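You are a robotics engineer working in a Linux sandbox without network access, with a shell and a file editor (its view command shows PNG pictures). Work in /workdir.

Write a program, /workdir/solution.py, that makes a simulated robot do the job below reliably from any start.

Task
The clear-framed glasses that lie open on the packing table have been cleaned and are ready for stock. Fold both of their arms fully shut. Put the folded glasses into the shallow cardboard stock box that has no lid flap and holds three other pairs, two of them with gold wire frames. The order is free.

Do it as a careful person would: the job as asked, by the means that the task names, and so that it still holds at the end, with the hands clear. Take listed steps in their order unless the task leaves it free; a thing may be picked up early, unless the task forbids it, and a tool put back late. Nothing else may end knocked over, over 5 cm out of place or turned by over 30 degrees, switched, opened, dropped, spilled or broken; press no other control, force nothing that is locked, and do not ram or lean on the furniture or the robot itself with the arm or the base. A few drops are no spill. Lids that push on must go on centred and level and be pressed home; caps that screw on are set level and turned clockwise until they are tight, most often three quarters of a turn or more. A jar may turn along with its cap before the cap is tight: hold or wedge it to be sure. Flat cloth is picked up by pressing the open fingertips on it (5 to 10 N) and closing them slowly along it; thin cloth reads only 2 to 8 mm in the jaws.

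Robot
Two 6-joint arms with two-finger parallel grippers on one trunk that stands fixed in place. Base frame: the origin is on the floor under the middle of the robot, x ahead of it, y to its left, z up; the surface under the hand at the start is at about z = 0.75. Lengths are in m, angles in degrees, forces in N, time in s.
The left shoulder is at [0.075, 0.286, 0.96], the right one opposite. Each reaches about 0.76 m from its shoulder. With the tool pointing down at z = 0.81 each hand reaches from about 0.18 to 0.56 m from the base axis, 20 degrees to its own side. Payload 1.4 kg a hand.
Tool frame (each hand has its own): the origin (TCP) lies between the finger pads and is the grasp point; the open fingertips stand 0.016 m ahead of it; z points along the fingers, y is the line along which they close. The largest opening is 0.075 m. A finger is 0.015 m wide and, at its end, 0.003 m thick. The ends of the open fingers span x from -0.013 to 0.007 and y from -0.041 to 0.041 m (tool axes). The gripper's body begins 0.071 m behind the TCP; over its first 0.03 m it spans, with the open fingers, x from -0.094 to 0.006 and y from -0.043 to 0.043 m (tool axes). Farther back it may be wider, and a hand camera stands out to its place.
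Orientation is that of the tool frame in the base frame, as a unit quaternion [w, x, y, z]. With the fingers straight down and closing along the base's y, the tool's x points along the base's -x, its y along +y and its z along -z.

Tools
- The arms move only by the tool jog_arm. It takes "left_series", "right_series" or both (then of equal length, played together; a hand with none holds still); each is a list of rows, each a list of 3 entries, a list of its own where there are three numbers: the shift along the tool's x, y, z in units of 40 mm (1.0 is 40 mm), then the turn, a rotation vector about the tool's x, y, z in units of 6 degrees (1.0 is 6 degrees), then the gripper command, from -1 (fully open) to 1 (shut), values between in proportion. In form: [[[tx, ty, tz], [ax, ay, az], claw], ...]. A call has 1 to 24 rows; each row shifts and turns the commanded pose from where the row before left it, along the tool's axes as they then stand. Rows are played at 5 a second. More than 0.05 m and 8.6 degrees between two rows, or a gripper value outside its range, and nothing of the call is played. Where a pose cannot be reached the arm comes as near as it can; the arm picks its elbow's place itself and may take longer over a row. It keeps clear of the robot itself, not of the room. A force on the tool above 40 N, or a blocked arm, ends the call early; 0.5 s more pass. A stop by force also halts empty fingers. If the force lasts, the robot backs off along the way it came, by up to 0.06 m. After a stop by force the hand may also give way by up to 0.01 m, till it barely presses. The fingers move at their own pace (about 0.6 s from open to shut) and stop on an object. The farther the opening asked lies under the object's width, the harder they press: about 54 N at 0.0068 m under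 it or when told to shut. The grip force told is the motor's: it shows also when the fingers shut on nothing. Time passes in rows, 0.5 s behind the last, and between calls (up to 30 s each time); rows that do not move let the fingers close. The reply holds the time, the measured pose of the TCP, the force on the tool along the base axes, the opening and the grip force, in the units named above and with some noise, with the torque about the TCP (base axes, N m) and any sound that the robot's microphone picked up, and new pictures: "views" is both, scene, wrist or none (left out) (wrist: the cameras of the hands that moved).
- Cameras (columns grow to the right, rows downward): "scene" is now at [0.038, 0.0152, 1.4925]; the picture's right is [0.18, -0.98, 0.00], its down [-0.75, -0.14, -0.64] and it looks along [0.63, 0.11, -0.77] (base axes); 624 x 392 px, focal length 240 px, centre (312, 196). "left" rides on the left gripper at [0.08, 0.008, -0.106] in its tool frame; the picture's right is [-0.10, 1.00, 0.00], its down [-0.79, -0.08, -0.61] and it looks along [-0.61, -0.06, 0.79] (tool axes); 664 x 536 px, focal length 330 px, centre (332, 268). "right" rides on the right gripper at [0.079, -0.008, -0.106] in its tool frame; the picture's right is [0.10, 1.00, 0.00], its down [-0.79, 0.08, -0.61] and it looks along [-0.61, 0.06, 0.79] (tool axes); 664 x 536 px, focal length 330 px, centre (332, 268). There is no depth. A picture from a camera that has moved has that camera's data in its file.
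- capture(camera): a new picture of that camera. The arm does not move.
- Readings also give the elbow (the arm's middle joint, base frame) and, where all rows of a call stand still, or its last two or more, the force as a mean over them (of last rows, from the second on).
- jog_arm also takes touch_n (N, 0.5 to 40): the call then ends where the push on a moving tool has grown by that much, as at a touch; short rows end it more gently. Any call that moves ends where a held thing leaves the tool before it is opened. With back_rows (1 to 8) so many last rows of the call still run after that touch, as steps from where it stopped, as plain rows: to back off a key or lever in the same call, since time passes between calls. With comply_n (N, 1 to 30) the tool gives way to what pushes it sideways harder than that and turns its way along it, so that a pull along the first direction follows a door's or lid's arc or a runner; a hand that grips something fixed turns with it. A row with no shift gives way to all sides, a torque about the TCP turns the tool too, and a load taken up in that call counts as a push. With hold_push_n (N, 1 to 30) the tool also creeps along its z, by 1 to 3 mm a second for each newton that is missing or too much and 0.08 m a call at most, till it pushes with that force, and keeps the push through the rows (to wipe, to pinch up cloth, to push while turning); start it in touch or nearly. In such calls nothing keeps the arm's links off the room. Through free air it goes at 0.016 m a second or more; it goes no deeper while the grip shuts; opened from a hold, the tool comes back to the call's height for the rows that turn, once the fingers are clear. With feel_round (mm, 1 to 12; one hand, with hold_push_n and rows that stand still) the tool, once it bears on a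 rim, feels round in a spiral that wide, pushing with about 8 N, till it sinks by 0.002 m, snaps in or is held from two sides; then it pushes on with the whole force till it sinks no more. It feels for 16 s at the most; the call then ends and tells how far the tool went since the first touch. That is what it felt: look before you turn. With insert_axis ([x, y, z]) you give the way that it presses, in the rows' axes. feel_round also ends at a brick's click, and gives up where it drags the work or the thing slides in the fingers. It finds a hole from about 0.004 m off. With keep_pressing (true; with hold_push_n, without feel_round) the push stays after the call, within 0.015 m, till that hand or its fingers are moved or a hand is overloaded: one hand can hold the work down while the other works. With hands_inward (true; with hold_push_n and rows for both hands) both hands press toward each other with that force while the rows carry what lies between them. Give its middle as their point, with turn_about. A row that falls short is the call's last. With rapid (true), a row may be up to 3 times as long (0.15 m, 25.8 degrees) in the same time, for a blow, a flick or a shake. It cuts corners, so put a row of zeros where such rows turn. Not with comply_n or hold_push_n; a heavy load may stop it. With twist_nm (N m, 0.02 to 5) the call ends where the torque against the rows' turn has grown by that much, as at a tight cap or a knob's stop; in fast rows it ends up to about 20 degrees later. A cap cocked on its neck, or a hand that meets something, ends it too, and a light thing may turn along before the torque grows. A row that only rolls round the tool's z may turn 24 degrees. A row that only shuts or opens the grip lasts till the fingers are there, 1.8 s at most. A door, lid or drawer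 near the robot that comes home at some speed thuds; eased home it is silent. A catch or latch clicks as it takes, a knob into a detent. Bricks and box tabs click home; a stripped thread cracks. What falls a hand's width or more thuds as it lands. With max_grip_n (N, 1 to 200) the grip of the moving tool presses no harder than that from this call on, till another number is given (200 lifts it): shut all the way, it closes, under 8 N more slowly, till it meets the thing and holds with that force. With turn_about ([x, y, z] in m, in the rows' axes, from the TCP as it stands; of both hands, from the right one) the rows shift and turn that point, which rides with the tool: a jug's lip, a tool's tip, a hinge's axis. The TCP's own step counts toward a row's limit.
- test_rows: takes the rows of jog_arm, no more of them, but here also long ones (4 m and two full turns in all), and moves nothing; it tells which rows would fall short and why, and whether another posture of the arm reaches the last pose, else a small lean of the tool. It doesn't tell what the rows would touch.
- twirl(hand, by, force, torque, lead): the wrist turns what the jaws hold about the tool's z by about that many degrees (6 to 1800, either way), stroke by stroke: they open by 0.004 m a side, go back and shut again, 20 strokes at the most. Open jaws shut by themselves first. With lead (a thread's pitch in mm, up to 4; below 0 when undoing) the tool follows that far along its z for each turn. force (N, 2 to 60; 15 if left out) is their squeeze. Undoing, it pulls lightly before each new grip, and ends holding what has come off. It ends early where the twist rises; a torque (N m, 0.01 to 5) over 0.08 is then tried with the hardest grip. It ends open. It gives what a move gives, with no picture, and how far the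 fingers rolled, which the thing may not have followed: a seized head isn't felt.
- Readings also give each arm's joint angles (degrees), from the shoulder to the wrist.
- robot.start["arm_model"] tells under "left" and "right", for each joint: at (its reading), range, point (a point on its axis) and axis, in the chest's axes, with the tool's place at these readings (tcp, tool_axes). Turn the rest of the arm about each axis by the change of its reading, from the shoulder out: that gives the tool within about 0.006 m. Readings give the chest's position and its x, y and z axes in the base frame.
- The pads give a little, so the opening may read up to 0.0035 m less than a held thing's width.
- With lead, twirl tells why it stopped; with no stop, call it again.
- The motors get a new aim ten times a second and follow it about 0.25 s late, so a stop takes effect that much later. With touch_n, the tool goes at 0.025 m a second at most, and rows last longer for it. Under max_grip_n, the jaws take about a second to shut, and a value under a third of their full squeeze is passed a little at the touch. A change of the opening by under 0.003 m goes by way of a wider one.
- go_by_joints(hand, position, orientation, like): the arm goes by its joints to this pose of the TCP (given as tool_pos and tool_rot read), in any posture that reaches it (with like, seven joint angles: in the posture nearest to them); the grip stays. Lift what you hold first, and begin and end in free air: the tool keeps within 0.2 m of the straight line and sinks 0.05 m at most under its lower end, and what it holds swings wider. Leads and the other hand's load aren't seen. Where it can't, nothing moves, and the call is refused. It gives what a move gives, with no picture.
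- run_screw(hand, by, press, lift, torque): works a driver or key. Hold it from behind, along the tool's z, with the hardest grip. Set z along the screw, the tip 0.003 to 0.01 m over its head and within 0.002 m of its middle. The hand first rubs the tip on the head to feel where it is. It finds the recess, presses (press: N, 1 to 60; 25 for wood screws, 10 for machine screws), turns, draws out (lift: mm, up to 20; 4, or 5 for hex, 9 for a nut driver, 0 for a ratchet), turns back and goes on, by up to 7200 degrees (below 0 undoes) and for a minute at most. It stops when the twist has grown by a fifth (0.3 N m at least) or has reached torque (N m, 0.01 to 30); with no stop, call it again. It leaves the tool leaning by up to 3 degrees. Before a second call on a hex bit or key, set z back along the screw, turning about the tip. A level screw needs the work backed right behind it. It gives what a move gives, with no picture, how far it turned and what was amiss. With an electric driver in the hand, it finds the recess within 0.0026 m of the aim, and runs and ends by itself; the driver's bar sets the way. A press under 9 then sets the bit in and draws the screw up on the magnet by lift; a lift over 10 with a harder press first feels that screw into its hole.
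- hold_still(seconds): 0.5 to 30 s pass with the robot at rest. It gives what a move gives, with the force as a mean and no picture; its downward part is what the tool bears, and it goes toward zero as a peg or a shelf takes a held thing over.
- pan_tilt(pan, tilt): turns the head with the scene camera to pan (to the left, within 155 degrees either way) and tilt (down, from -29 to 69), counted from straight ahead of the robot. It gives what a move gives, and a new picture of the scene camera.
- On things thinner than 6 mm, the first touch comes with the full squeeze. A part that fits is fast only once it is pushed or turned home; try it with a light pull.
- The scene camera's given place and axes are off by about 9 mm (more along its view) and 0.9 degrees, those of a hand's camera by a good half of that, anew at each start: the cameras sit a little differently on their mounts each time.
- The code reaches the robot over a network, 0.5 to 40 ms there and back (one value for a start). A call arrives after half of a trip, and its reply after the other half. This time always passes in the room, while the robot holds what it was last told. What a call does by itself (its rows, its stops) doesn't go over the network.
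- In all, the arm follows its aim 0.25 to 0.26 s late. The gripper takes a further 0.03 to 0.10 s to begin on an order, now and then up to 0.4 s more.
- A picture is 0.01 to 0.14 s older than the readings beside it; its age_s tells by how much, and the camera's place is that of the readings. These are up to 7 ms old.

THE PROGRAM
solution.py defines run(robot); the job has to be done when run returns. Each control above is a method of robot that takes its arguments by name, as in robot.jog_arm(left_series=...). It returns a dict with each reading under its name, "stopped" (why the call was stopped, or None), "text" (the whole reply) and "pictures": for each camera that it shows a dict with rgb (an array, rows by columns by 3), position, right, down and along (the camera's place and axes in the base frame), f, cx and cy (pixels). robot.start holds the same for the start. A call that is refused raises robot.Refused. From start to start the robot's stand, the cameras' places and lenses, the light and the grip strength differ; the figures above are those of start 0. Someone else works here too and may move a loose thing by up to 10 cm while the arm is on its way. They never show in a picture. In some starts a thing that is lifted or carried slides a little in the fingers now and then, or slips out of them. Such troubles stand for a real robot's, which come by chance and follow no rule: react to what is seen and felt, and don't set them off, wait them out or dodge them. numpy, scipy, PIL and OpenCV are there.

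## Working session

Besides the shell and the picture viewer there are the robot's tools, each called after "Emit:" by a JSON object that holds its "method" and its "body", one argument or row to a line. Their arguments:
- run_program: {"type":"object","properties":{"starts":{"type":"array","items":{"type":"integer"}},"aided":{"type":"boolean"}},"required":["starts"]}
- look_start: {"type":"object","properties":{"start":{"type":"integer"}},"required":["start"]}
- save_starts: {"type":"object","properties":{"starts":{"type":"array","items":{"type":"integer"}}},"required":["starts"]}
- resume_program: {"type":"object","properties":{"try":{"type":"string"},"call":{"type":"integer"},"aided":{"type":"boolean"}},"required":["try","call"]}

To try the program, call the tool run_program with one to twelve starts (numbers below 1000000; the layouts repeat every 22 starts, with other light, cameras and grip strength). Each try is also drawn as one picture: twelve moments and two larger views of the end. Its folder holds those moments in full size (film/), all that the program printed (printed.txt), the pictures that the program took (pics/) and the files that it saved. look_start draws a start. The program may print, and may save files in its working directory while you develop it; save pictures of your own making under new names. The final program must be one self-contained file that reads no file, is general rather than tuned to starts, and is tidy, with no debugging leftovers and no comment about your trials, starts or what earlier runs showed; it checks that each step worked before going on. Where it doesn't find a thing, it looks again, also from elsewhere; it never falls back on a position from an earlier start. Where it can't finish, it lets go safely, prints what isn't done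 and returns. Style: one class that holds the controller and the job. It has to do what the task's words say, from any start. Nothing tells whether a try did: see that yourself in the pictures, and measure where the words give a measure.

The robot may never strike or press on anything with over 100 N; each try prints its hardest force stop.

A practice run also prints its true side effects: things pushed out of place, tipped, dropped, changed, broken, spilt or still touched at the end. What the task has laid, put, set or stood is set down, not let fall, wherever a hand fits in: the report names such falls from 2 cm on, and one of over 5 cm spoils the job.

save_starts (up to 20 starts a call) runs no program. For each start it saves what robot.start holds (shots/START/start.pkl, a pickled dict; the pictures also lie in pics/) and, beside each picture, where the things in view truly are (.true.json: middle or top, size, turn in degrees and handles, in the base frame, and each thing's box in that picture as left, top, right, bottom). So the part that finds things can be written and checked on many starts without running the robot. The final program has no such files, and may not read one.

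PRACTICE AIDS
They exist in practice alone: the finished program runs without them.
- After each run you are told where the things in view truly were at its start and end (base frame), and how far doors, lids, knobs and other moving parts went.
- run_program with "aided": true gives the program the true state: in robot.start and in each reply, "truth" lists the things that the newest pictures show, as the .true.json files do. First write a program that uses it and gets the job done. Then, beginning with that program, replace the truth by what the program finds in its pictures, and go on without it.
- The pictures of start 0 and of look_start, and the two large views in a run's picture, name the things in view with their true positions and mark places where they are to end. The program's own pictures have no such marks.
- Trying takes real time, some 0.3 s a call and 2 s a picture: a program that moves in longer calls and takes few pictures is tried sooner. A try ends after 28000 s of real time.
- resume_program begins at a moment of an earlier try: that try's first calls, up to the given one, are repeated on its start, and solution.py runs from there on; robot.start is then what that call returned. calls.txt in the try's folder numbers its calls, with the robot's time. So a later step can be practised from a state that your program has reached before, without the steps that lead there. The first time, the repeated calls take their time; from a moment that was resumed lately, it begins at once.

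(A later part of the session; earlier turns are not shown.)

```bash
cd /workdir; python3 -c "
import pickle,json
for s in range(26):
    d=pickle.load(open(f'shots/{s}/start.pkl','rb'))
    T={}
    for c in ['scene','left','right']:
        for t in json.load(open(f'shots/{s}/pics/000_{c}.true.json'))['things']:
            T[t['name']]=t
    print('---',s,d['left_tool_pos'],d['right_tool_pos'],d['head pan, tilt'],d['chest position'],d['pictures']['scene']['f'],d['pictures']['left']['f'],d['pictures']['left']['rgb'].shape)
    for n,t in T.items():
        print('   ',n,{k:v for k,v in t.items() if k not in('name','box','moves','shut_open')})
"
```

```text
--- 0 [0.2637, 0.0718, 0.9994] [0.2816, -0.1788, 0.9991] [10.2, 49.9] [0.0, -0.0001, 0.9602] 240.1 330.1 (536, 664, 3)
    right temple arm {'centre': [0.559, -0.068, 0.758], 'axis': [-0.08, 0.06, 0.99], 'pivot': [0.609, -0.106, 0.759], 'now': 0.5}
    left temple arm {'centre': [0.477, -0.164, 0.757], 'axis': [0.08, -0.06, -0.99], 'pivot': [0.521, -0.208, 0.758], 'now': 4.0}
    clear glasses {'centre': [0.568, -0.16, 0.773], 'size': [0.137, 0.047, 0.016], 'yaw': -129.0, 'tilt': 84, 'foot_top_z': [0.748, 0.797]}
    left stock box {'top': [0.694, 0.086, 0.753], 'size': [0.154, 0.238], 'yaw': -135.0}
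    gold wire glasses {'centre': [0.636, 0.144, 0.766], 'size': [0.137, 0.049, 0.016], 'yaw': -133.0, 'tilt': 5, 'foot_top_z': [0.752, 0.78]}
--- 1 [0.258, 0.092, 0.9994] [0.2972, -0.1506, 1.0221] [21.2, 62.1] [0.0001, 0.0, 0.96] 294.6 330.1 (536, 664, 3)
    right temple arm {'centre': [0.559, 0.003, 0.758], 'axis': [-0.08, 0.06, 0.99], 'pivot': [0.609, -0.035, 0.759], 'now': 0.5}
    left temple arm {'centre': [0.477, -0.093, 0.757], 'axis': [0.08, -0.06, -0.99], 'pivot': [0.521, -0.137, 0.758], 'now': 4.0}
    clear glasses {'centre': [0.568, -0.089, 0.773], 'size': [0.137, 0.047, 0.016], 'yaw': -130.0, 'tilt': 84, 'foot_top_z': [0.748, 0.797]}
    left stock box {'top': [0.694, 0.156, 0.753], 'size': [0.154, 0.238], 'yaw': -135.0}
    clear plastic bag {'centre': [0.477, -0.458, 0.753], 'corners': [[0.531, -0.562, 0.751], [0.589, -0.491, 0.755], [0.426, -0.358, 0.755], [0.368, -0.429, 0.751]], 'top_z': 0.756, 'own_corners': [[0.426, -0.358, 0.755], [0.368, -0.429, 0.751], [0.531, -0.562, 0.751], [0.589, -0.491, 0.755]], 'lies_open': 1.0}
--- 2 [0.2987, 0.1456, 0.9988] [0.3069, -0.1415, 1.0028] [11.0, 63.4] [-0.0, -0.0001, 0.96] 321.8 330.1 (536, 664, 3)
    right temple arm {'centre': [0.576, 0.212, 0.761], 'axis': [-0.73, 0.68, -0.04], 'pivot': [0.622, 0.253, 0.767], 'now': 87.6}
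    left temple arm {'centre': [0.57, 0.204, 0.755], 'axis': [0.73, -0.68, 0.04], 'pivot': [0.532, 0.155, 0.755], 'now': 85.0}
    clear glasses {'centre': [0.498, -0.089, 0.773], 'size': [0.137, 0.047, 0.016], 'yaw': -129.0, 'tilt': 84, 'foot_top_z': [0.748, 0.797]}
    left stock box {'centre': [0.623, 0.156, 0.779], 'size': [0.166, 0.25, 0.058], 'yaw': -135.0, 'tilt': 0, 'foot_top_z': [0.75, 0.808]}
    gold wire glasses {'centre': [0.565, 0.214, 0.766], 'size': [0.137, 0.049, 0.016], 'yaw': -133.0, 'tilt': 5, 'foot_top_z': [0.752, 0.78]}
    gold pilot sunglasses {'centre': [0.615, 0.165, 0.766], 'size': [0.137, 0.051, 0.016], 'yaw': -137.0, 'tilt': 5, 'foot_top_z': [0.752, 0.78]}
    clear plastic bag {'centre': [0.412, -0.508, 0.761], 'corners': [[0.501, -0.584, 0.761], [0.529, -0.497, 0.762], [0.329, -0.434, 0.761], [0.302, -0.521, 0.765]], 'top_z': 0.769, 'own_corners': [[0.329, -0.434, 0.761], [0.302, -0.521, 0.765], [0.501, -0.584, 0.761], [0.529, -0.497, 0.762]], 'lies_open': 1.0}
    cutting mat {'centre': [0.597, -0.335, 0.751], 'size': [0.45, 0.3, 0.002], 'yaw': -135.0, 'tilt': 0, 'foot_top_z': [0.75, 0.752]}
    black lens cloth {'centre': [0.55, -0.411, 0.754], 'corners': [[0.601, -0.448, 0.754], [0.536, -0.321, 0.752], [0.5, -0.366, 0.752], [0.532, -0.482, 0.753]], 'top_z': 0.769, 'own_corners': [[0.536, -0.321, 0.752], [0.557, -0.398, 0.753], [0.553, -0.494, 0.769], [0.558, -0.417, 0.753]], 'lies_open': 0.73}
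    brown oval glasses {'centre': [0.664, 0.115, 0.766], 'size': [0.137, 0.047, 0.016], 'yaw': -135.0, 'tilt': 5, 'foot_top_z': [0.752, 0.78]}
--- 3 [0.2614, 0.0811, 0.9995] [0.2841, -0.1751, 0.9995] [-7.6, 46.0] [-0.0001, -0.0001, 0.9599] 270.8 330.1 (536, 664, 3)
    right temple arm {'centre': [0.612, 0.176, 0.761], 'axis': [-0.73, 0.68, -0.04], 'pivot': [0.658, 0.218, 0.767], 'now': 87.6}
    left temple arm {'centre': [0.605, 0.169, 0.755], 'axis': [0.73, -0.68, 0.04], 'pivot': [0.567, 0.12, 0.755], 'now': 85.0}
    clear glasses {'centre': [0.533, -0.124, 0.773], 'size': [0.137, 0.047, 0.016], 'yaw': -129.0, 'tilt': 84, 'foot_top_z': [0.748, 0.797]}
    left stock box {'top': [0.658, 0.121, 0.753], 'size': [0.154, 0.238], 'yaw': -135.0}
    gold wire glasses {'centre': [0.601, 0.179, 0.766], 'size': [0.137, 0.049, 0.016], 'yaw': -133.0, 'tilt': 5, 'foot_top_z': [0.752, 0.78]}
    clear plastic bag {'centre': [0.426, -0.515, 0.755], 'corners': [[0.505, -0.601, 0.753], [0.543, -0.518, 0.759], [0.351, -0.432, 0.754], [0.315, -0.516, 0.764]], 'top_z': 0.764, 'own_corners': [[0.351, -0.432, 0.754], [0.315, -0.516, 0.764], [0.505, -0.601, 0.753], [0.543, -0.518, 0.759]], 'lies_open': 1.0}
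--- 4 [0.2605, 0.0768, 0.9994] [0.3271, -0.2196, 0.9992] [-12.3, 49.3] [0.0001, 0.0, 0.9599] 257.6 330.1 (536, 664, 3)
    right temple arm {'centre': [0.559, -0.068, 0.758], 'axis': [-0.08, 0.06, 0.99], 'pivot': [0.609, -0.106, 0.759], 'now': 0.5}
    left temple arm {'centre': [0.477, -0.164, 0.757], 'axis': [0.08, -0.06, -0.99], 'pivot': [0.521, -0.208, 0.758], 'now': 4.0}
    clear glasses {'centre': [0.568, -0.16, 0.773], 'size': [0.137, 0.047, 0.016], 'yaw': -130.0, 'tilt': 84, 'foot_top_z': [0.748, 0.797]}
    left stock box {'top': [0.694, 0.086, 0.753], 'size': [0.154, 0.238], 'yaw': -135.0}
    clear plastic bag {'centre': [0.461, -0.551, 0.755], 'corners': [[0.54, -0.637, 0.753], [0.578, -0.553, 0.759], [0.386, -0.468, 0.754], [0.351, -0.551, 0.764]], 'top_z': 0.764, 'own_corners': [[0.386, -0.468, 0.754], [0.351, -0.551, 0.764], [0.54, -0.637, 0.753], [0.578, -0.553, 0.759]], 'lies_open': 1.0}
--- 5 [0.3004, 0.1433, 1.0286] [0.3086, -0.1263, 0.9999] [-6.6, 57.8] [-0.0001, 0.0001, 0.96] 261.2 330.1 (536, 664, 3)
    right temple arm {'centre': [0.647, 0.212, 0.761], 'axis': [-0.73, 0.68, -0.04], 'pivot': [0.693, 0.253, 0.767], 'now': 87.6}
    left temple arm {'centre': [0.64, 0.204, 0.755], 'axis': [0.73, -0.68, 0.04], 'pivot': [0.602, 0.155, 0.755], 'now': 85.0}
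    clear glasses {'centre': [0.568, -0.089, 0.773], 'size': [0.137, 0.047, 0.016], 'yaw': -129.0, 'tilt': 84, 'foot_top_z': [0.748, 0.797]}
    left stock box {'top': [0.694, 0.156, 0.753], 'size': [0.154, 0.238], 'yaw': -135.0}
    gold wire glasses {'centre': [0.636, 0.214, 0.766], 'size': [0.137, 0.049, 0.016], 'yaw': -133.0, 'tilt': 5, 'foot_top_z': [0.752, 0.78]}
    clear plastic bag {'centre': [0.477, -0.458, 0.753], 'corners': [[0.532, -0.562, 0.751], [0.589, -0.491, 0.755], [0.426, -0.358, 0.755], [0.369, -0.429, 0.751]], 'top_z': 0.756, 'own_corners': [[0.426, -0.358, 0.755], [0.369, -0.429, 0.751], [0.532, -0.562, 0.751], [0.589, -0.491, 0.755]], 'lies_open': 1.0}
--- 6 [0.2595, 0.0873, 0.9995] [0.2581, -0.0909, 0.9995] [5.5, 59.4] [-0.0001, -0.0, 0.9601] 289.3 330.1 (536, 664, 3)
    right temple arm {'centre': [0.576, 0.212, 0.761], 'axis': [-0.73, 0.68, -0.04], 'pivot': [0.622, 0.253, 0.767], 'now': 87.6}
    left temple arm {'centre': [0.57, 0.204, 0.755], 'axis': [0.73, -0.68, 0.04], 'pivot': [0.532, 0.155, 0.755], 'now': 85.0}
    clear glasses {'centre': [0.498, -0.089, 0.773], 'size': [0.137, 0.047, 0.016], 'yaw': -129.0, 'tilt': 84, 'foot_top_z': [0.748, 0.797]}
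    left stock box {'centre': [0.623, 0.156, 0.779], 'size': [0.166, 0.25, 0.058], 'yaw': -135.0, 'tilt': 0, 'foot_top_z': [0.75, 0.808]}
    gold wire glasses {'centre': [0.565, 0.214, 0.766], 'size': [0.137, 0.049, 0.016], 'yaw': -133.0, 'tilt': 5, 'foot_top_z': [0.752, 0.78]}
    gold pilot sunglasses {'centre': [0.615, 0.165, 0.766], 'size': [0.137, 0.051, 0.016], 'yaw': -137.0, 'tilt': 5, 'foot_top_z': [0.752, 0.78]}
--- 7 [0.2625, 0.0658, 1.0011] [0.2957, -0.1522, 0.9992] [-15.1, 49.3] [-0.0, -0.0001, 0.9599] 304.8 330.1 (536, 664, 3)
    right temple arm {'centre': [0.612, 0.176, 0.761], 'axis': [-0.73, 0.68, -0.04], 'pivot': [0.658, 0.218, 0.767], 'now': 87.6}
    left temple arm {'centre': [0.605, 0.169, 0.755], 'axis': [0.73, -0.68, 0.04], 'pivot': [0.567, 0.12, 0.755], 'now': 85.0}
    clear glasses {'centre': [0.533, -0.124, 0.773], 'size': [0.137, 0.047, 0.016], 'yaw': -129.0, 'tilt': 84, 'foot_top_z': [0.748, 0.797]}
    left stock box {'top': [0.658, 0.121, 0.753], 'size': [0.154, 0.238], 'yaw': -135.0}
    gold wire glasses {'centre': [0.601, 0.179, 0.766], 'size': [0.137, 0.049, 0.016], 'yaw': -133.0, 'tilt': 5, 'foot_top_z': [0.752, 0.78]}
    clear plastic bag {'centre': [0.441, -0.494, 0.753], 'corners': [[0.496, -0.597, 0.751], [0.554, -0.526, 0.755], [0.391, -0.394, 0.755], [0.333, -0.465, 0.751]], 'top_z': 0.756, 'own_corners': [[0.391, -0.394, 0.755], [0.333, -0.465, 0.751], [0.496, -0.597, 0.751], [0.554, -0.526, 0.755]], 'lies_open': 1.0}
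--- 8 [0.2651, 0.0685, 0.9998] [0.3148, -0.2341, 0.9989] [-1.3, 60.7] [-0.0001, 0.0001, 0.96] 303.6 330.1 (536, 664, 3)
    right temple arm {'centre': [0.559, -0.068, 0.758], 'axis': [-0.08, 0.06, 0.99], 'pivot': [0.609, -0.106, 0.759], 'now': 0.5}
    left temple arm {'centre': [0.477, -0.164, 0.757], 'axis': [0.08, -0.06, -0.99], 'pivot': [0.521, -0.208, 0.758], 'now': 4.0}
    clear glasses {'centre': [0.568, -0.16, 0.773], 'size': [0.137, 0.047, 0.016], 'yaw': -129.0, 'tilt': 84, 'foot_top_z': [0.748, 0.797]}
    left stock box {'top': [0.694, 0.086, 0.753], 'size': [0.154, 0.238], 'yaw': -135.0}
    clear plastic bag {'centre': [0.461, -0.551, 0.755], 'corners': [[0.54, -0.637, 0.753], [0.578, -0.553, 0.759], [0.386, -0.468, 0.754], [0.351, -0.551, 0.764]], 'top_z': 0.764, 'own_corners': [[0.386, -0.468, 0.754], [0.351, -0.551, 0.764], [0.54, -0.637, 0.753], [0.578, -0.553, 0.759]], 'lies_open': 1.0}
    gold wire glasses {'centre': [0.636, 0.144, 0.766], 'size': [0.137, 0.049, 0.016], 'yaw': -133.0, 'tilt': 5, 'foot_top_z': [0.752, 0.78]}
--- 9 [0.3044, 0.1379, 0.9995] [0.2909, -0.1623, 0.999] [-20.5, 64.0] [0.0, -0.0002, 0.9601] 285.2 330.1 (536, 664, 3)
    right temple arm {'centre': [0.647, 0.212, 0.761], 'axis': [-0.73, 0.68, -0.04], 'pivot': [0.693, 0.253, 0.767], 'now': 87.6}
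    left temple arm {'centre': [0.64, 0.204, 0.755], 'axis': [0.73, -0.68, 0.04], 'pivot': [0.602, 0.155, 0.755], 'now': 85.0}
    clear glasses {'centre': [0.568, -0.089, 0.773], 'size': [0.137, 0.047, 0.016], 'yaw': -129.0, 'tilt': 84, 'foot_top_z': [0.748, 0.797]}
    left stock box {'top': [0.694, 0.156, 0.753], 'size': [0.154, 0.238], 'yaw': -135.0}
    gold wire glasses {'centre': [0.636, 0.214, 0.766], 'size': [0.137, 0.049, 0.016], 'yaw': -133.0, 'tilt': 5, 'foot_top_z': [0.752, 0.78]}
    clear plastic bag {'centre': [0.461, -0.48, 0.755], 'corners': [[0.54, -0.566, 0.753], [0.578, -0.482, 0.759], [0.386, -0.397, 0.754], [0.351, -0.48, 0.764]], 'top_z': 0.764, 'own_corners': [[0.386, -0.397, 0.754], [0.351, -0.48, 0.764], [0.54, -0.566, 0.753], [0.578, -0.482, 0.759]], 'lies_open': 1.0}
    gold pilot sunglasses {'centre': [0.686, 0.165, 0.766], 'size': [0.137, 0.051, 0.016], 'yaw': -137.0, 'tilt': 5, 'foot_top_z': [0.752, 0.78]}
--- 10 [0.2566, 0.0926, 0.9994] [0.2952, -0.1539, 0.9987] [-12.6, 49.8] [-0.0001, 0.0, 0.96] 302.4 330.1 (536, 664, 3)
    right temple arm {'centre': [0.576, 0.212, 0.761], 'axis': [-0.73, 0.68, -0.04], 'pivot': [0.622, 0.253, 0.767], 'now': 87.6}
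    left temple arm {'centre': [0.57, 0.204, 0.755], 'axis': [0.73, -0.68, 0.04], 'pivot': [0.532, 0.155, 0.755], 'now': 85.0}
    clear glasses {'centre': [0.498, -0.089, 0.773], 'size': [0.137, 0.047, 0.016], 'yaw': -129.0, 'tilt': 84, 'foot_top_z': [0.748, 0.797]}
    left stock box {'centre': [0.623, 0.156, 0.779], 'size': [0.166, 0.25, 0.058], 'yaw': -135.0, 'tilt': 0, 'foot_top_z': [0.75, 0.808]}
    gold wire glasses {'centre': [0.565, 0.214, 0.766], 'size': [0.137, 0.049, 0.016], 'yaw': -133.0, 'tilt': 5, 'foot_top_z': [0.752, 0.78]}
    clear plastic bag {'centre': [0.412, -0.508, 0.761], 'corners': [[0.501, -0.584, 0.761], [0.529, -0.497, 0.762], [0.329, -0.434, 0.761], [0.302, -0.521, 0.765]], 'top_z': 0.769, 'own_corners': [[0.329, -0.434, 0.761], [0.302, -0.521, 0.765], [0.501, -0.584, 0.761], [0.529, -0.497, 0.762]], 'lies_open': 1.0}
    cutting mat {'centre': [0.597, -0.335, 0.751], 'size': [0.45, 0.3, 0.002], 'yaw': -135.0, 'tilt': 0, 'foot_top_z': [0.75, 0.752]}
    gold pilot sunglasses {'centre': [0.615, 0.165, 0.766], 'size': [0.137, 0.051, 0.016], 'yaw': -137.0, 'tilt': 5, 'foot_top_z': [0.752, 0.78]}
    black lens cloth {'centre': [0.55, -0.411, 0.754], 'corners': [[0.601, -0.448, 0.754], [0.536, -0.321, 0.752], [0.5, -0.366, 0.752], [0.532, -0.482, 0.753]], 'top_z': 0.769, 'own_corners': [[0.536, -0.321, 0.752], [0.557, -0.398, 0.753], [0.553, -0.494, 0.769], [0.558, -0.417, 0.753]], 'lies_open': 0.73}
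--- 11 [0.3039, 0.1322, 0.9988] [0.2923, -0.1587, 0.9995] [-9.7, 58.1] [-0.0001, -0.0, 0.9599] 295.9 330.1 (536, 664, 3)
    right temple arm {'centre': [0.612, 0.176, 0.761], 'axis': [-0.73, 0.68, -0.04], 'pivot': [0.658, 0.218, 0.767], 'now': 87.6}
    left temple arm {'centre': [0.605, 0.169, 0.755], 'axis': [0.73, -0.68, 0.04], 'pivot': [0.567, 0.12, 0.755], 'now': 85.0}
    clear glasses {'centre': [0.533, -0.124, 0.773], 'size': [0.137, 0.047, 0.016], 'yaw': -129.0, 'tilt': 84, 'foot_top_z': [0.748, 0.797]}
    left stock box {'centre': [0.658, 0.121, 0.779], 'size': [0.166, 0.25, 0.058], 'yaw': -135.0, 'tilt': 0, 'foot_top_z': [0.75, 0.808]}
    gold wire glasses {'centre': [0.601, 0.179, 0.766], 'size': [0.137, 0.049, 0.016], 'yaw': -133.0, 'tilt': 5, 'foot_top_z': [0.752, 0.78]}
    gold pilot sunglasses {'centre': [0.65, 0.13, 0.766], 'size': [0.137, 0.051, 0.016], 'yaw': -137.0, 'tilt': 5, 'foot_top_z': [0.752, 0.78]}
    clear plastic bag {'centre': [0.426, -0.515, 0.755], 'corners': [[0.505, -0.601, 0.753], [0.543, -0.518, 0.759], [0.351, -0.432, 0.754], [0.315, -0.516, 0.764]], 'top_z': 0.764, 'own_corners': [[0.351, -0.432, 0.754], [0.315, -0.516, 0.764], [0.505, -0.601, 0.753], [0.543, -0.518, 0.759]], 'lies_open': 1.0}
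--- 12 [0.261, 0.078, 0.9999] [0.2726, -0.1922, 1.0246] [-8.1, 48.1] [-0.0002, -0.0001, 0.9601] 238.1 330.1 (536, 664, 3)
    right temple arm {'centre': [0.559, -0.068, 0.758], 'axis': [-0.08, 0.06, 0.99], 'pivot': [0.609, -0.106, 0.759], 'now': 0.5}
    left temple arm {'centre': [0.477, -0.164, 0.757], 'axis': [0.08, -0.06, -0.99], 'pivot': [0.521, -0.208, 0.758], 'now': 4.0}
    clear glasses {'centre': [0.568, -0.16, 0.773], 'size': [0.137, 0.047, 0.016], 'yaw': -130.0, 'tilt': 84, 'foot_top_z': [0.748, 0.797]}
    left stock box {'top': [0.694, 0.086, 0.753], 'size': [0.154, 0.238], 'yaw': -135.0}
    gold wire glasses {'centre': [0.636, 0.144, 0.766], 'size': [0.137, 0.049, 0.016], 'yaw': -133.0, 'tilt': 5, 'foot_top_z': [0.752, 0.78]}
--- 13 [0.2965, 0.1508, 0.9993] [0.2923, -0.1607, 0.9996] [17.3, 54.5] [-0.0001, 0.0, 0.9601] 291.8 330.1 (536, 664, 3)
    right temple arm {'centre': [0.647, 0.212, 0.761], 'axis': [-0.73, 0.68, -0.04], 'pivot': [0.693, 0.253, 0.767], 'now': 87.6}
    left temple arm {'centre': [0.64, 0.204, 0.755], 'axis': [0.73, -0.68, 0.04], 'pivot': [0.602, 0.155, 0.755], 'now': 85.0}
    clear glasses {'centre': [0.568, -0.089, 0.773], 'size': [0.137, 0.047, 0.016], 'yaw': -129.0, 'tilt': 84, 'foot_top_z': [0.748, 0.797]}
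    left stock box {'top': [0.694, 0.156, 0.753], 'size': [0.154, 0.238], 'yaw': -135.0}
    gold wire glasses {'centre': [0.636, 0.214, 0.766], 'size': [0.137, 0.049, 0.016], 'yaw': -133.0, 'tilt': 5, 'foot_top_z': [0.752, 0.78]}
    clear plastic bag {'centre': [0.461, -0.48, 0.755], 'corners': [[0.54, -0.566, 0.753], [0.578, -0.482, 0.759], [0.386, -0.397, 0.754], [0.351, -0.48, 0.764]], 'top_z': 0.764, 'own_corners': [[0.386, -0.397, 0.754], [0.351, -0.48, 0.764], [0.54, -0.566, 0.753], [0.578, -0.482, 0.759]], 'lies_open': 1.0}
--- 14 [0.3084, 0.1263, 0.9998] [0.2971, -0.1475, 0.9994] [18.4, 56.8] [-0.0001, 0.0001, 0.9601] 306.5 330.1 (536, 664, 3)
    right temple arm {'centre': [0.674, 0.113, 0.761], 'axis': [-0.71, 0.71, -0.04], 'pivot': [0.722, 0.153, 0.767], 'now': 87.6}
    left temple arm {'centre': [0.668, 0.106, 0.755], 'axis': [0.71, -0.71, 0.04], 'pivot': [0.628, 0.058, 0.755], 'now': 85.0}
    clear glasses {'centre': [0.498, -0.089, 0.773], 'size': [0.137, 0.047, 0.016], 'yaw': -129.0, 'tilt': 84, 'foot_top_z': [0.748, 0.797]}
    left stock box {'centre': [0.623, 0.156, 0.779], 'size': [0.166, 0.25, 0.058], 'yaw': -135.0, 'tilt': 0, 'foot_top_z': [0.75, 0.808]}
    gold wire glasses {'centre': [0.565, 0.214, 0.766], 'size': [0.137, 0.049, 0.016], 'yaw': -133.0, 'tilt': 5, 'foot_top_z': [0.752, 0.78]}
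    gold pilot sunglasses {'centre': [0.615, 0.165, 0.766], 'size': [0.137, 0.051, 0.016], 'yaw': -137.0, 'tilt': 5, 'foot_top_z': [0.752, 0.78]}
    clear plastic bag {'centre': [0.39, -0.48, 0.755], 'corners': [[0.47, -0.566, 0.753], [0.507, -0.482, 0.759], [0.316, -0.397, 0.754], [0.28, -0.48, 0.764]], 'top_z': 0.764, 'own_corners': [[0.316, -0.397, 0.754], [0.28, -0.48, 0.764], [0.47, -0.566, 0.753], [0.507, -0.482, 0.759]], 'lies_open': 1.0}
    brown oval glasses {'centre': [0.664, 0.115, 0.766], 'size': [0.137, 0.047, 0.016], 'yaw': -135.0, 'tilt': 5, 'foot_top_z': [0.752, 0.78]}
    cutting mat {'centre': [0.597, -0.335, 0.751], 'size': [0.45, 0.3, 0.002], 'yaw': -135.0, 'tilt': 0, 'foot_top_z': [0.75, 0.752]}
--- 15 [0.313, 0.1192, 0.9997] [0.2499, -0.1066, 1.0302] [-16.6, 61.6] [-0.0, -0.0001, 0.9599] 251.7 330.1 (536, 664, 3)
    right temple arm {'centre': [0.612, 0.176, 0.761], 'axis': [-0.73, 0.68, -0.04], 'pivot': [0.658, 0.218, 0.767], 'now': 87.6}
    left temple arm {'centre': [0.605, 0.169, 0.755], 'axis': [0.73, -0.68, 0.04], 'pivot': [0.567, 0.12, 0.755], 'now': 85.0}
    clear glasses {'centre': [0.533, -0.124, 0.773], 'size': [0.137, 0.047, 0.016], 'yaw': -130.0, 'tilt': 84, 'foot_top_z': [0.748, 0.797]}
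    left stock box {'centre': [0.658, 0.121, 0.779], 'size': [0.166, 0.25, 0.058], 'yaw': -135.0, 'tilt': 0, 'foot_top_z': [0.75, 0.808]}
    gold wire glasses {'centre': [0.601, 0.179, 0.766], 'size': [0.137, 0.049, 0.016], 'yaw': -133.0, 'tilt': 5, 'foot_top_z': [0.752, 0.78]}
    gold pilot sunglasses {'centre': [0.65, 0.13, 0.766], 'size': [0.137, 0.051, 0.016], 'yaw': -137.0, 'tilt': 5, 'foot_top_z': [0.752, 0.78]}
--- 16 [0.2585, 0.0876, 1.0] [0.2992, -0.1462, 1.0245] [9.9, 51.2] [-0.0, -0.0, 0.9599] 236.0 330.1 (536, 664, 3)
    right temple arm {'centre': [0.559, -0.068, 0.758], 'axis': [-0.08, 0.06, 0.99], 'pivot': [0.609, -0.106, 0.759], 'now': 0.5}
    left temple arm {'centre': [0.477, -0.164, 0.757], 'axis': [0.08, -0.06, -0.99], 'pivot': [0.521, -0.208, 0.758], 'now': 4.0}
    clear glasses {'centre': [0.568, -0.16, 0.773], 'size': [0.137, 0.047, 0.016], 'yaw': -129.0, 'tilt': 84, 'foot_top_z': [0.748, 0.797]}
    left stock box {'top': [0.694, 0.086, 0.753], 'size': [0.154, 0.238], 'yaw': -135.0}
    gold wire glasses {'centre': [0.636, 0.144, 0.766], 'size': [0.137, 0.049, 0.016], 'yaw': -133.0, 'tilt': 5, 'foot_top_z': [0.752, 0.78]}
--- 17 [0.2592, 0.082, 0.9997] [0.3114, -0.1173, 0.999] [13.6, 49.3] [0.0003, -0.0001, 0.9599] 273.0 330.1 (536, 664, 3)
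    right temple arm {'centre': [0.559, 0.003, 0.758], 'axis': [-0.08, 0.06, 0.99], 'pivot': [0.609, -0.035, 0.759], 'now': 0.5}
    left temple arm {'centre': [0.477, -0.093, 0.757], 'axis': [0.08, -0.06, -0.99], 'pivot': [0.521, -0.137, 0.758], 'now': 4.0}
    clear glasses {'centre': [0.568, -0.089, 0.773], 'size': [0.137, 0.047, 0.016], 'yaw': -130.0, 'tilt': 84, 'foot_top_z': [0.748, 0.797]}
--- 18 [0.2958, 0.1561, 0.999] [0.2565, -0.0962, 1.0217] [-9.3, 61.4] [0.0002, 0.0, 0.9603] 264.0 330.1 (536, 664, 3)
    right temple arm {'centre': [0.674, 0.113, 0.761], 'axis': [-0.71, 0.71, -0.04], 'pivot': [0.722, 0.153, 0.767], 'now': 87.6}
    left temple arm {'centre': [0.668, 0.106, 0.755], 'axis': [0.71, -0.71, 0.04], 'pivot': [0.628, 0.058, 0.755], 'now': 85.0}
    clear glasses {'centre': [0.498, -0.089, 0.773], 'size': [0.137, 0.047, 0.016], 'yaw': -130.0, 'tilt': 84, 'foot_top_z': [0.748, 0.797]}
    left stock box {'centre': [0.623, 0.156, 0.779], 'size': [0.166, 0.25, 0.058], 'yaw': -135.0, 'tilt': 0, 'foot_top_z': [0.75, 0.808]}
    gold wire glasses {'centre': [0.565, 0.214, 0.766], 'size': [0.137, 0.049, 0.016], 'yaw': -133.0, 'tilt': 5, 'foot_top_z': [0.752, 0.78]}
    gold pilot sunglasses {'centre': [0.615, 0.165, 0.766], 'size': [0.137, 0.051, 0.016], 'yaw': -137.0, 'tilt': 5, 'foot_top_z': [0.752, 0.78]}
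    brown oval glasses {'centre': [0.664, 0.115, 0.766], 'size': [0.137, 0.047, 0.016], 'yaw': -135.0, 'tilt': 5, 'foot_top_z': [0.752, 0.78]}
--- 19 [0.256, 0.0921, 0.9997] [0.286, -0.172, 0.9992] [7.2, 61.5] [0.0, -0.0, 0.9599] 305.4 330.1 (536, 664, 3)
    right temple arm {'centre': [0.612, 0.176, 0.761], 'axis': [-0.73, 0.68, -0.04], 'pivot': [0.658, 0.218, 0.767], 'now': 87.6}
    left temple arm {'centre': [0.605, 0.169, 0.755], 'axis': [0.73, -0.68, 0.04], 'pivot': [0.567, 0.12, 0.755], 'now': 85.0}
    clear glasses {'centre': [0.533, -0.124, 0.773], 'size': [0.137, 0.047, 0.016], 'yaw': -129.0, 'tilt': 84, 'foot_top_z': [0.748, 0.797]}
    left stock box {'top': [0.658, 0.121, 0.753], 'size': [0.154, 0.238], 'yaw': -135.0}
    gold wire glasses {'centre': [0.601, 0.179, 0.766], 'size': [0.137, 0.049, 0.016], 'yaw': -133.0, 'tilt': 5, 'foot_top_z': [0.752, 0.78]}
    clear plastic bag {'centre': [0.426, -0.515, 0.755], 'corners': [[0.505, -0.601, 0.753], [0.543, -0.518, 0.759], [0.351, -0.432, 0.754], [0.315, -0.516, 0.764]], 'top_z': 0.764, 'own_corners': [[0.351, -0.432, 0.754], [0.315, -0.516, 0.764], [0.505, -0.601, 0.753], [0.543, -0.518, 0.759]], 'lies_open': 1.0}
--- 20 [0.2607, 0.0827, 0.9997] [0.3095, -0.1229, 0.9998] [3.1, 54.0] [0.0001, -0.0, 0.96] 314.2 330.1 (536, 664, 3)
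    right temple arm {'centre': [0.576, 0.212, 0.761], 'axis': [-0.73, 0.68, -0.04], 'pivot': [0.622, 0.253, 0.767], 'now': 87.6}
    left temple arm {'centre': [0.57, 0.204, 0.755], 'axis': [0.73, -0.68, 0.04], 'pivot': [0.532, 0.155, 0.755], 'now': 85.0}
    clear glasses {'centre': [0.498, -0.089, 0.773], 'size': [0.137, 0.047, 0.016], 'yaw': -130.0, 'tilt': 84, 'foot_top_z': [0.748, 0.797]}
    left stock box {'centre': [0.623, 0.156, 0.779], 'size': [0.166, 0.25, 0.058], 'yaw': -135.0, 'tilt': 0, 'foot_top_z': [0.75, 0.808]}
    gold wire glasses {'centre': [0.565, 0.214, 0.766], 'size': [0.137, 0.049, 0.016], 'yaw': -133.0, 'tilt': 5, 'foot_top_z': [0.752, 0.78]}
    clear plastic bag {'centre': [0.39, -0.48, 0.755], 'corners': [[0.47, -0.566, 0.753], [0.507, -0.482, 0.759], [0.315, -0.397, 0.754], [0.28, -0.481, 0.764]], 'top_z': 0.764, 'own_corners': [[0.315, -0.397, 0.754], [0.28, -0.481, 0.764], [0.47, -0.566, 0.753], [0.507, -0.482, 0.759]], 'lies_open': 1.0}
    gold pilot sunglasses {'centre': [0.615, 0.165, 0.766], 'size': [0.137, 0.051, 0.016], 'yaw': -137.0, 'tilt': 5, 'foot_top_z': [0.752, 0.78]}
    cutting mat {'centre': [0.597, -0.335, 0.751], 'size': [0.45, 0.3, 0.002], 'yaw': -135.0, 'tilt': 0, 'foot_top_z': [0.75, 0.752]}
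    black lens cloth {'centre': [0.55, -0.411, 0.754], 'corners': [[0.601, -0.448, 0.754], [0.536, -0.321, 0.752], [0.5, -0.366, 0.752], [0.531, -0.483, 0.753]], 'top_z': 0.769, 'own_corners': [[0.536, -0.321, 0.752], [0.557, -0.398, 0.753], [0.553, -0.494, 0.769], [0.558, -0.417, 0.753]], 'lies_open': 0.73}
--- 21 [0.2574, 0.0881, 0.9994] [0.2955, -0.1567, 0.9989] [-2.6, 61.9] [-0.0001, -0.0001, 0.9601] 250.7 330.1 (536, 664, 3)
    right temple arm {'centre': [0.612, 0.176, 0.761], 'axis': [-0.73, 0.68, -0.04], 'pivot': [0.658, 0.218, 0.767], 'now': 87.6}
    left temple arm {'centre': [0.605, 0.169, 0.755], 'axis': [0.73, -0.68, 0.04], 'pivot': [0.567, 0.12, 0.755], 'now': 85.0}
    clear glasses {'centre': [0.533, -0.124, 0.773], 'size': [0.137, 0.047, 0.016], 'yaw': -129.0, 'tilt': 84, 'foot_top_z': [0.748, 0.797]}
    left stock box {'top': [0.658, 0.121, 0.753], 'size': [0.154, 0.238], 'yaw': -135.0}
    gold wire glasses {'centre': [0.601, 0.179, 0.766], 'size': [0.137, 0.049, 0.016], 'yaw': -133.0, 'tilt': 5, 'foot_top_z': [0.752, 0.78]}
    clear plastic bag {'centre': [0.441, -0.494, 0.753], 'corners': [[0.496, -0.597, 0.751], [0.554, -0.526, 0.755], [0.391, -0.394, 0.755], [0.333, -0.465, 0.751]], 'top_z': 0.756, 'own_corners': [[0.391, -0.394, 0.755], [0.333, -0.465, 0.751], [0.496, -0.597, 0.751], [0.554, -0.526, 0.755]], 'lies_open': 1.0}
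--- 22 [0.2556, 0.0932, 0.9996] [0.2935, -0.16, 0.9994] [-18.4, 43.2] [0.0, -0.0001, 0.9601] 235.3 330.1 (536, 664, 3)
    right temple arm {'centre': [0.559, -0.068, 0.758], 'axis': [-0.08, 0.06, 0.99], 'pivot': [0.609, -0.106, 0.759], 'now': 0.5}
    left temple arm {'centre': [0.477, -0.164, 0.757], 'axis': [0.08, -0.06, -0.99], 'pivot': [0.521, -0.208, 0.758], 'now': 4.0}
    clear glasses {'centre': [0.568, -0.16, 0.773], 'size': [0.137, 0.047, 0.016], 'yaw': -129.0, 'tilt': 84, 'foot_top_z': [0.748, 0.797]}
    left stock box {'top': [0.694, 0.086, 0.753], 'size': [0.154, 0.238], 'yaw': -135.0}
    gold wire glasses {'centre': [0.636, 0.144, 0.766], 'size': [0.137, 0.049, 0.016], 'yaw': -133.0, 'tilt': 5, 'foot_top_z': [0.752, 0.78]}
--- 23 [0.3062, 0.1293, 0.9997] [0.2582, -0.0902, 0.999] [-8.9, 55.8] [-0.0002, -0.0002, 0.9601] 297.6 330.1 (536, 664, 3)
    right temple arm {'centre': [0.647, 0.212, 0.761], 'axis': [-0.73, 0.68, -0.04], 'pivot': [0.693, 0.253, 0.767], 'now': 87.6}
    left temple arm {'centre': [0.64, 0.204, 0.755], 'axis': [0.73, -0.68, 0.04], 'pivot': [0.602, 0.155, 0.755], 'now': 85.0}
    clear glasses {'centre': [0.568, -0.089, 0.773], 'size': [0.137, 0.047, 0.016], 'yaw': -129.0, 'tilt': 84, 'foot_top_z': [0.748, 0.797]}
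    left stock box {'top': [0.694, 0.156, 0.753], 'size': [0.154, 0.238], 'yaw': -135.0}
    gold wire glasses {'centre': [0.636, 0.214, 0.766], 'size': [0.137, 0.049, 0.016], 'yaw': -133.0, 'tilt': 5, 'foot_top_z': [0.752, 0.78]}
    gold pilot sunglasses {'centre': [0.686, 0.165, 0.766], 'size': [0.137, 0.051, 0.016], 'yaw': -137.0, 'tilt': 5, 'foot_top_z': [0.752, 0.78]}
--- 24 [0.2486, 0.1105, 1.0266] [0.257, -0.0922, 1.0003] [3.2, 56.1] [0.0, 0.0, 0.9599] 294.8 330.1 (536, 664, 3)
    right temple arm {'centre': [0.576, 0.212, 0.761], 'axis': [-0.73, 0.68, -0.04], 'pivot': [0.622, 0.253, 0.767], 'now': 87.6}
    left temple arm {'centre': [0.57, 0.204, 0.755], 'axis': [0.73, -0.68, 0.04], 'pivot': [0.532, 0.155, 0.755], 'now': 85.0}
    clear glasses {'centre': [0.498, -0.089, 0.773], 'size': [0.137, 0.047, 0.016], 'yaw': -130.0, 'tilt': 84, 'foot_top_z': [0.748, 0.797]}
    left stock box {'top': [0.623, 0.156, 0.753], 'size': [0.154, 0.238], 'yaw': -135.0}
    gold wire glasses {'centre': [0.565, 0.214, 0.766], 'size': [0.137, 0.049, 0.016], 'yaw': -133.0, 'tilt': 5, 'foot_top_z': [0.752, 0.78]}
--- 25 [0.2619, 0.0744, 0.9998] [0.2814, -0.1794, 0.9996] [6.5, 59.6] [0.0001, -0.0, 0.9599] 240.2 330.1 (536, 664, 3)
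    right temple arm {'centre': [0.612, 0.176, 0.761], 'axis': [-0.73, 0.68, -0.04], 'pivot': [0.658, 0.218, 0.767], 'now': 87.6}
    left temple arm {'centre': [0.605, 0.169, 0.755], 'axis': [0.73, -0.68, 0.04], 'pivot': [0.567, 0.12, 0.755], 'now': 85.0}
    clear glasses {'centre': [0.533, -0.124, 0.773], 'size': [0.137, 0.047, 0.016], 'yaw': -129.0, 'tilt': 84, 'foot_top_z': [0.748, 0.797]}
    left stock box {'top': [0.658, 0.121, 0.753], 'size': [0.154, 0.238], 'yaw': -135.0}
    gold wire glasses {'centre': [0.601, 0.179, 0.766], 'size': [0.137, 0.049, 0.016], 'yaw': -133.0, 'tilt': 5, 'foot_top_z': [0.752, 0.78]}
    clear plastic bag {'centre': [0.426, -0.515, 0.755], 'corners': [[0.505, -0.601, 0.753], [0.543, -0.518, 0.759], [0.351, -0.432, 0.754], [0.315, -0.516, 0.764]], 'top_z': 0.764, 'own_corners': [[0.351, -0.432, 0.754], [0.315, -0.516, 0.764], [0.505, -0.601, 0.753], [0.543, -0.518, 0.759]], 'lies_open': 1.0}
```

```bash
cd /workdir; mkdir -p tmp; python3 -c "
import pickle,cv2,numpy as np
for k in range(2):
    ims=[]
    for s in range(k*12,k*12+12):
        d=pickle.load(open(f'shots/{s}/start.pkl','rb'))
        im=d['pictures']['scene']['rgb'][:,:,::-1].copy()
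        cv2.putText(im,str(s),(10,30),0,1,(0,0,255),2)
        ims.append(cv2.resize(im,(624,392)))
    cv2.imwrite(f'tmp/m{k}.png',np.vstack([np.hstack(ims[i*3:i*3+3]) for i in range(4)]))
"
```

```text
(no output)
```

View /workdir/tmp/m0.png

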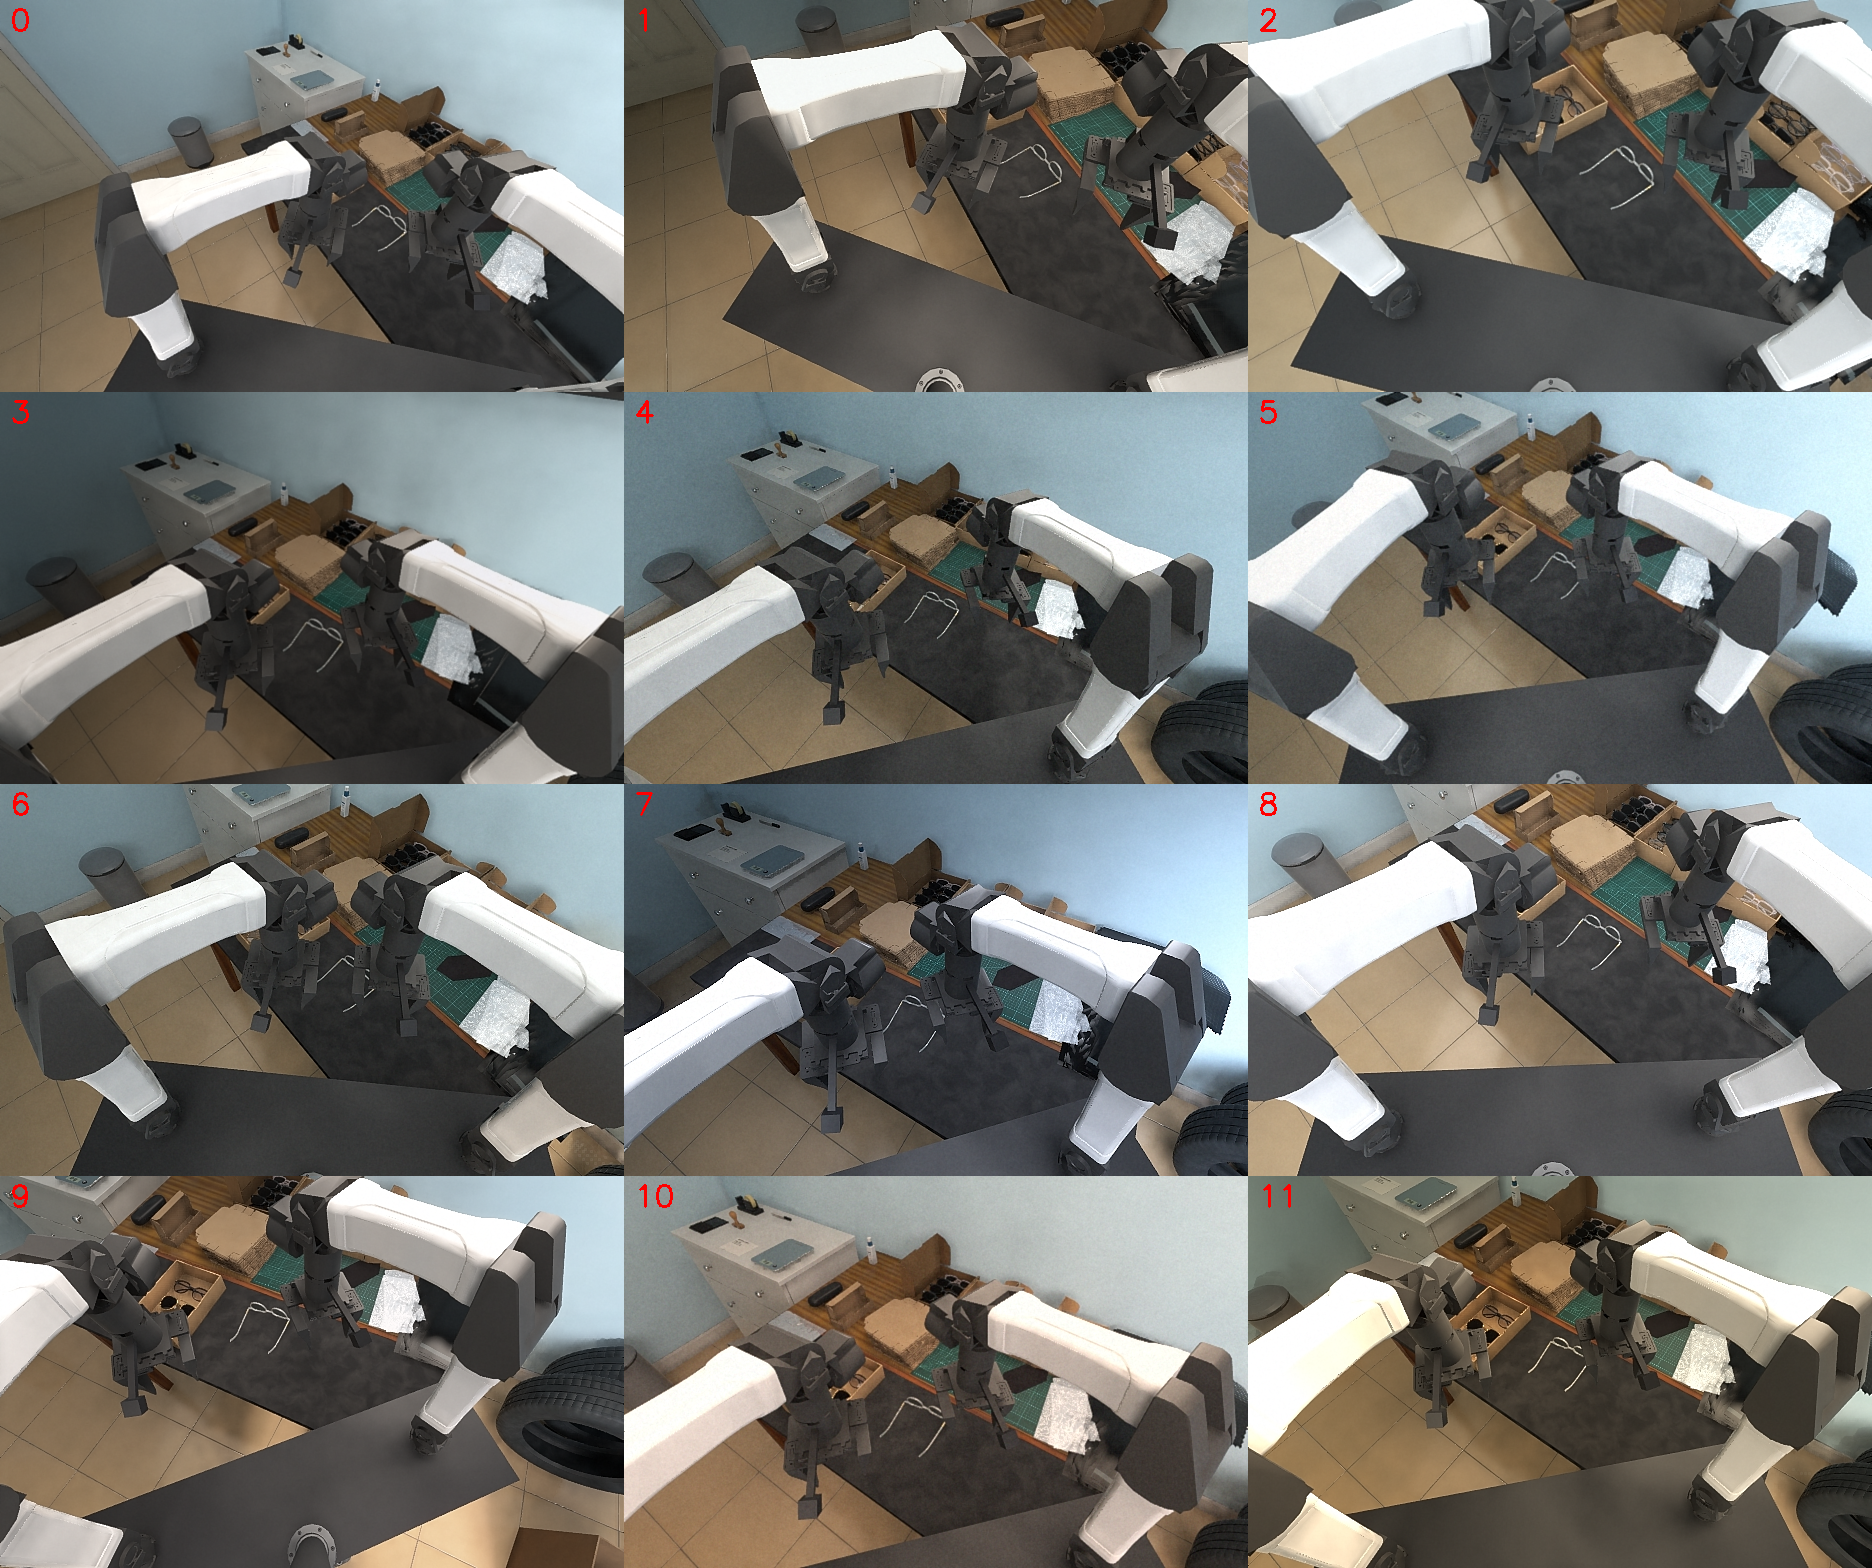

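Emit:
{"method": "look_start", "body": {
  "start": 2
}}

```text
t: 0.0
left_tool_pos: [0.2987, 0.1456, 0.9988]
left_tool_rot: [-0.004, 0.002, 1.0, 0.004]
left_force: [1.2, -0.1, -0.9]
left_wrist_torque: [0.0, 0.02, -0.02]
left_width: 0.075
left_grasp_force: 0.0
left_joint angles: [28.7, 11.7, 0.0, 87.5, 81.5, 90.1, 28.5]
left_elbow: [0.1242, 0.2649, 1.2188]
right_tool_pos: [0.3069, -0.1415, 1.0028]
right_tool_rot: [0.012, 0.0, 1.0, 0.004]
right_force: [0.9, 0.1, 0.2]
right_wrist_torque: [0.02, -0.03, 0.03]
right_width: 0.075
right_grasp_force: 0.1
right_joint angles: [28.7, 11.9, 0.0, 86.0, 80.7, 90.2, 28.7]
right_elbow: [0.125, -0.2639, 1.2178]
chest position: [-0.0, -0.0001, 0.96]
chest axes: [[1.0, 0.0002, 0.0], [-0.0002, 1.0, 0.0], [0.0, 0.0, 1.0]]
head pan, tilt: [11.0, 63.4]
pictures: runs/003_start2/pics/000_scene.png, runs/003_start2/pics/000_right.png, runs/003_start2/pics/000_left.png
```

View /workdir/runs/003_start2/pics/000_left.png

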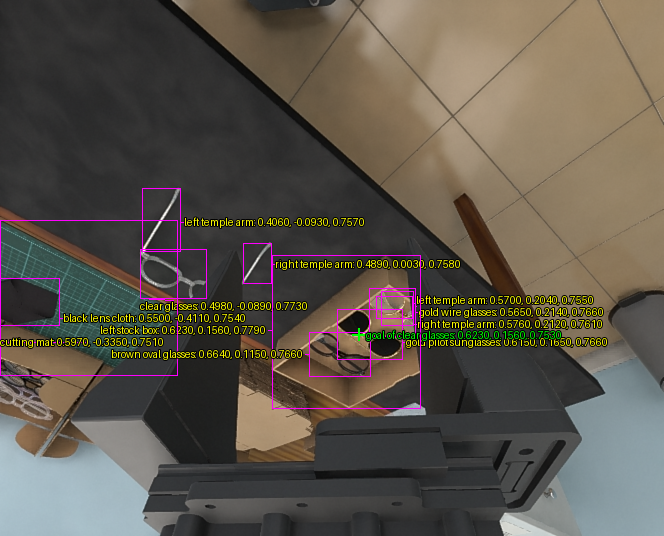

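```bash
cd /workdir; python3 -c "
import pickle,cv2,numpy as np
d=pickle.load(open(f'shots/2/start.pkl','rb'))
a=d['pictures']['right']['rgb'][:,:,::-1]
b=d['pictures']['scene']['rgb'][:,:,::-1]
cv2.imwrite('tmp/a.png',np.hstack([cv2.resize(a[180:380,280:480],None,fx=4,fy=4,interpolation=cv2.INTER_CUBIC),cv2.resize(b[40:240,240:440],None,fx=4,fy=4,interpolation=cv2.INTER_CUBIC)]))
"
```

```text
(no output)
```

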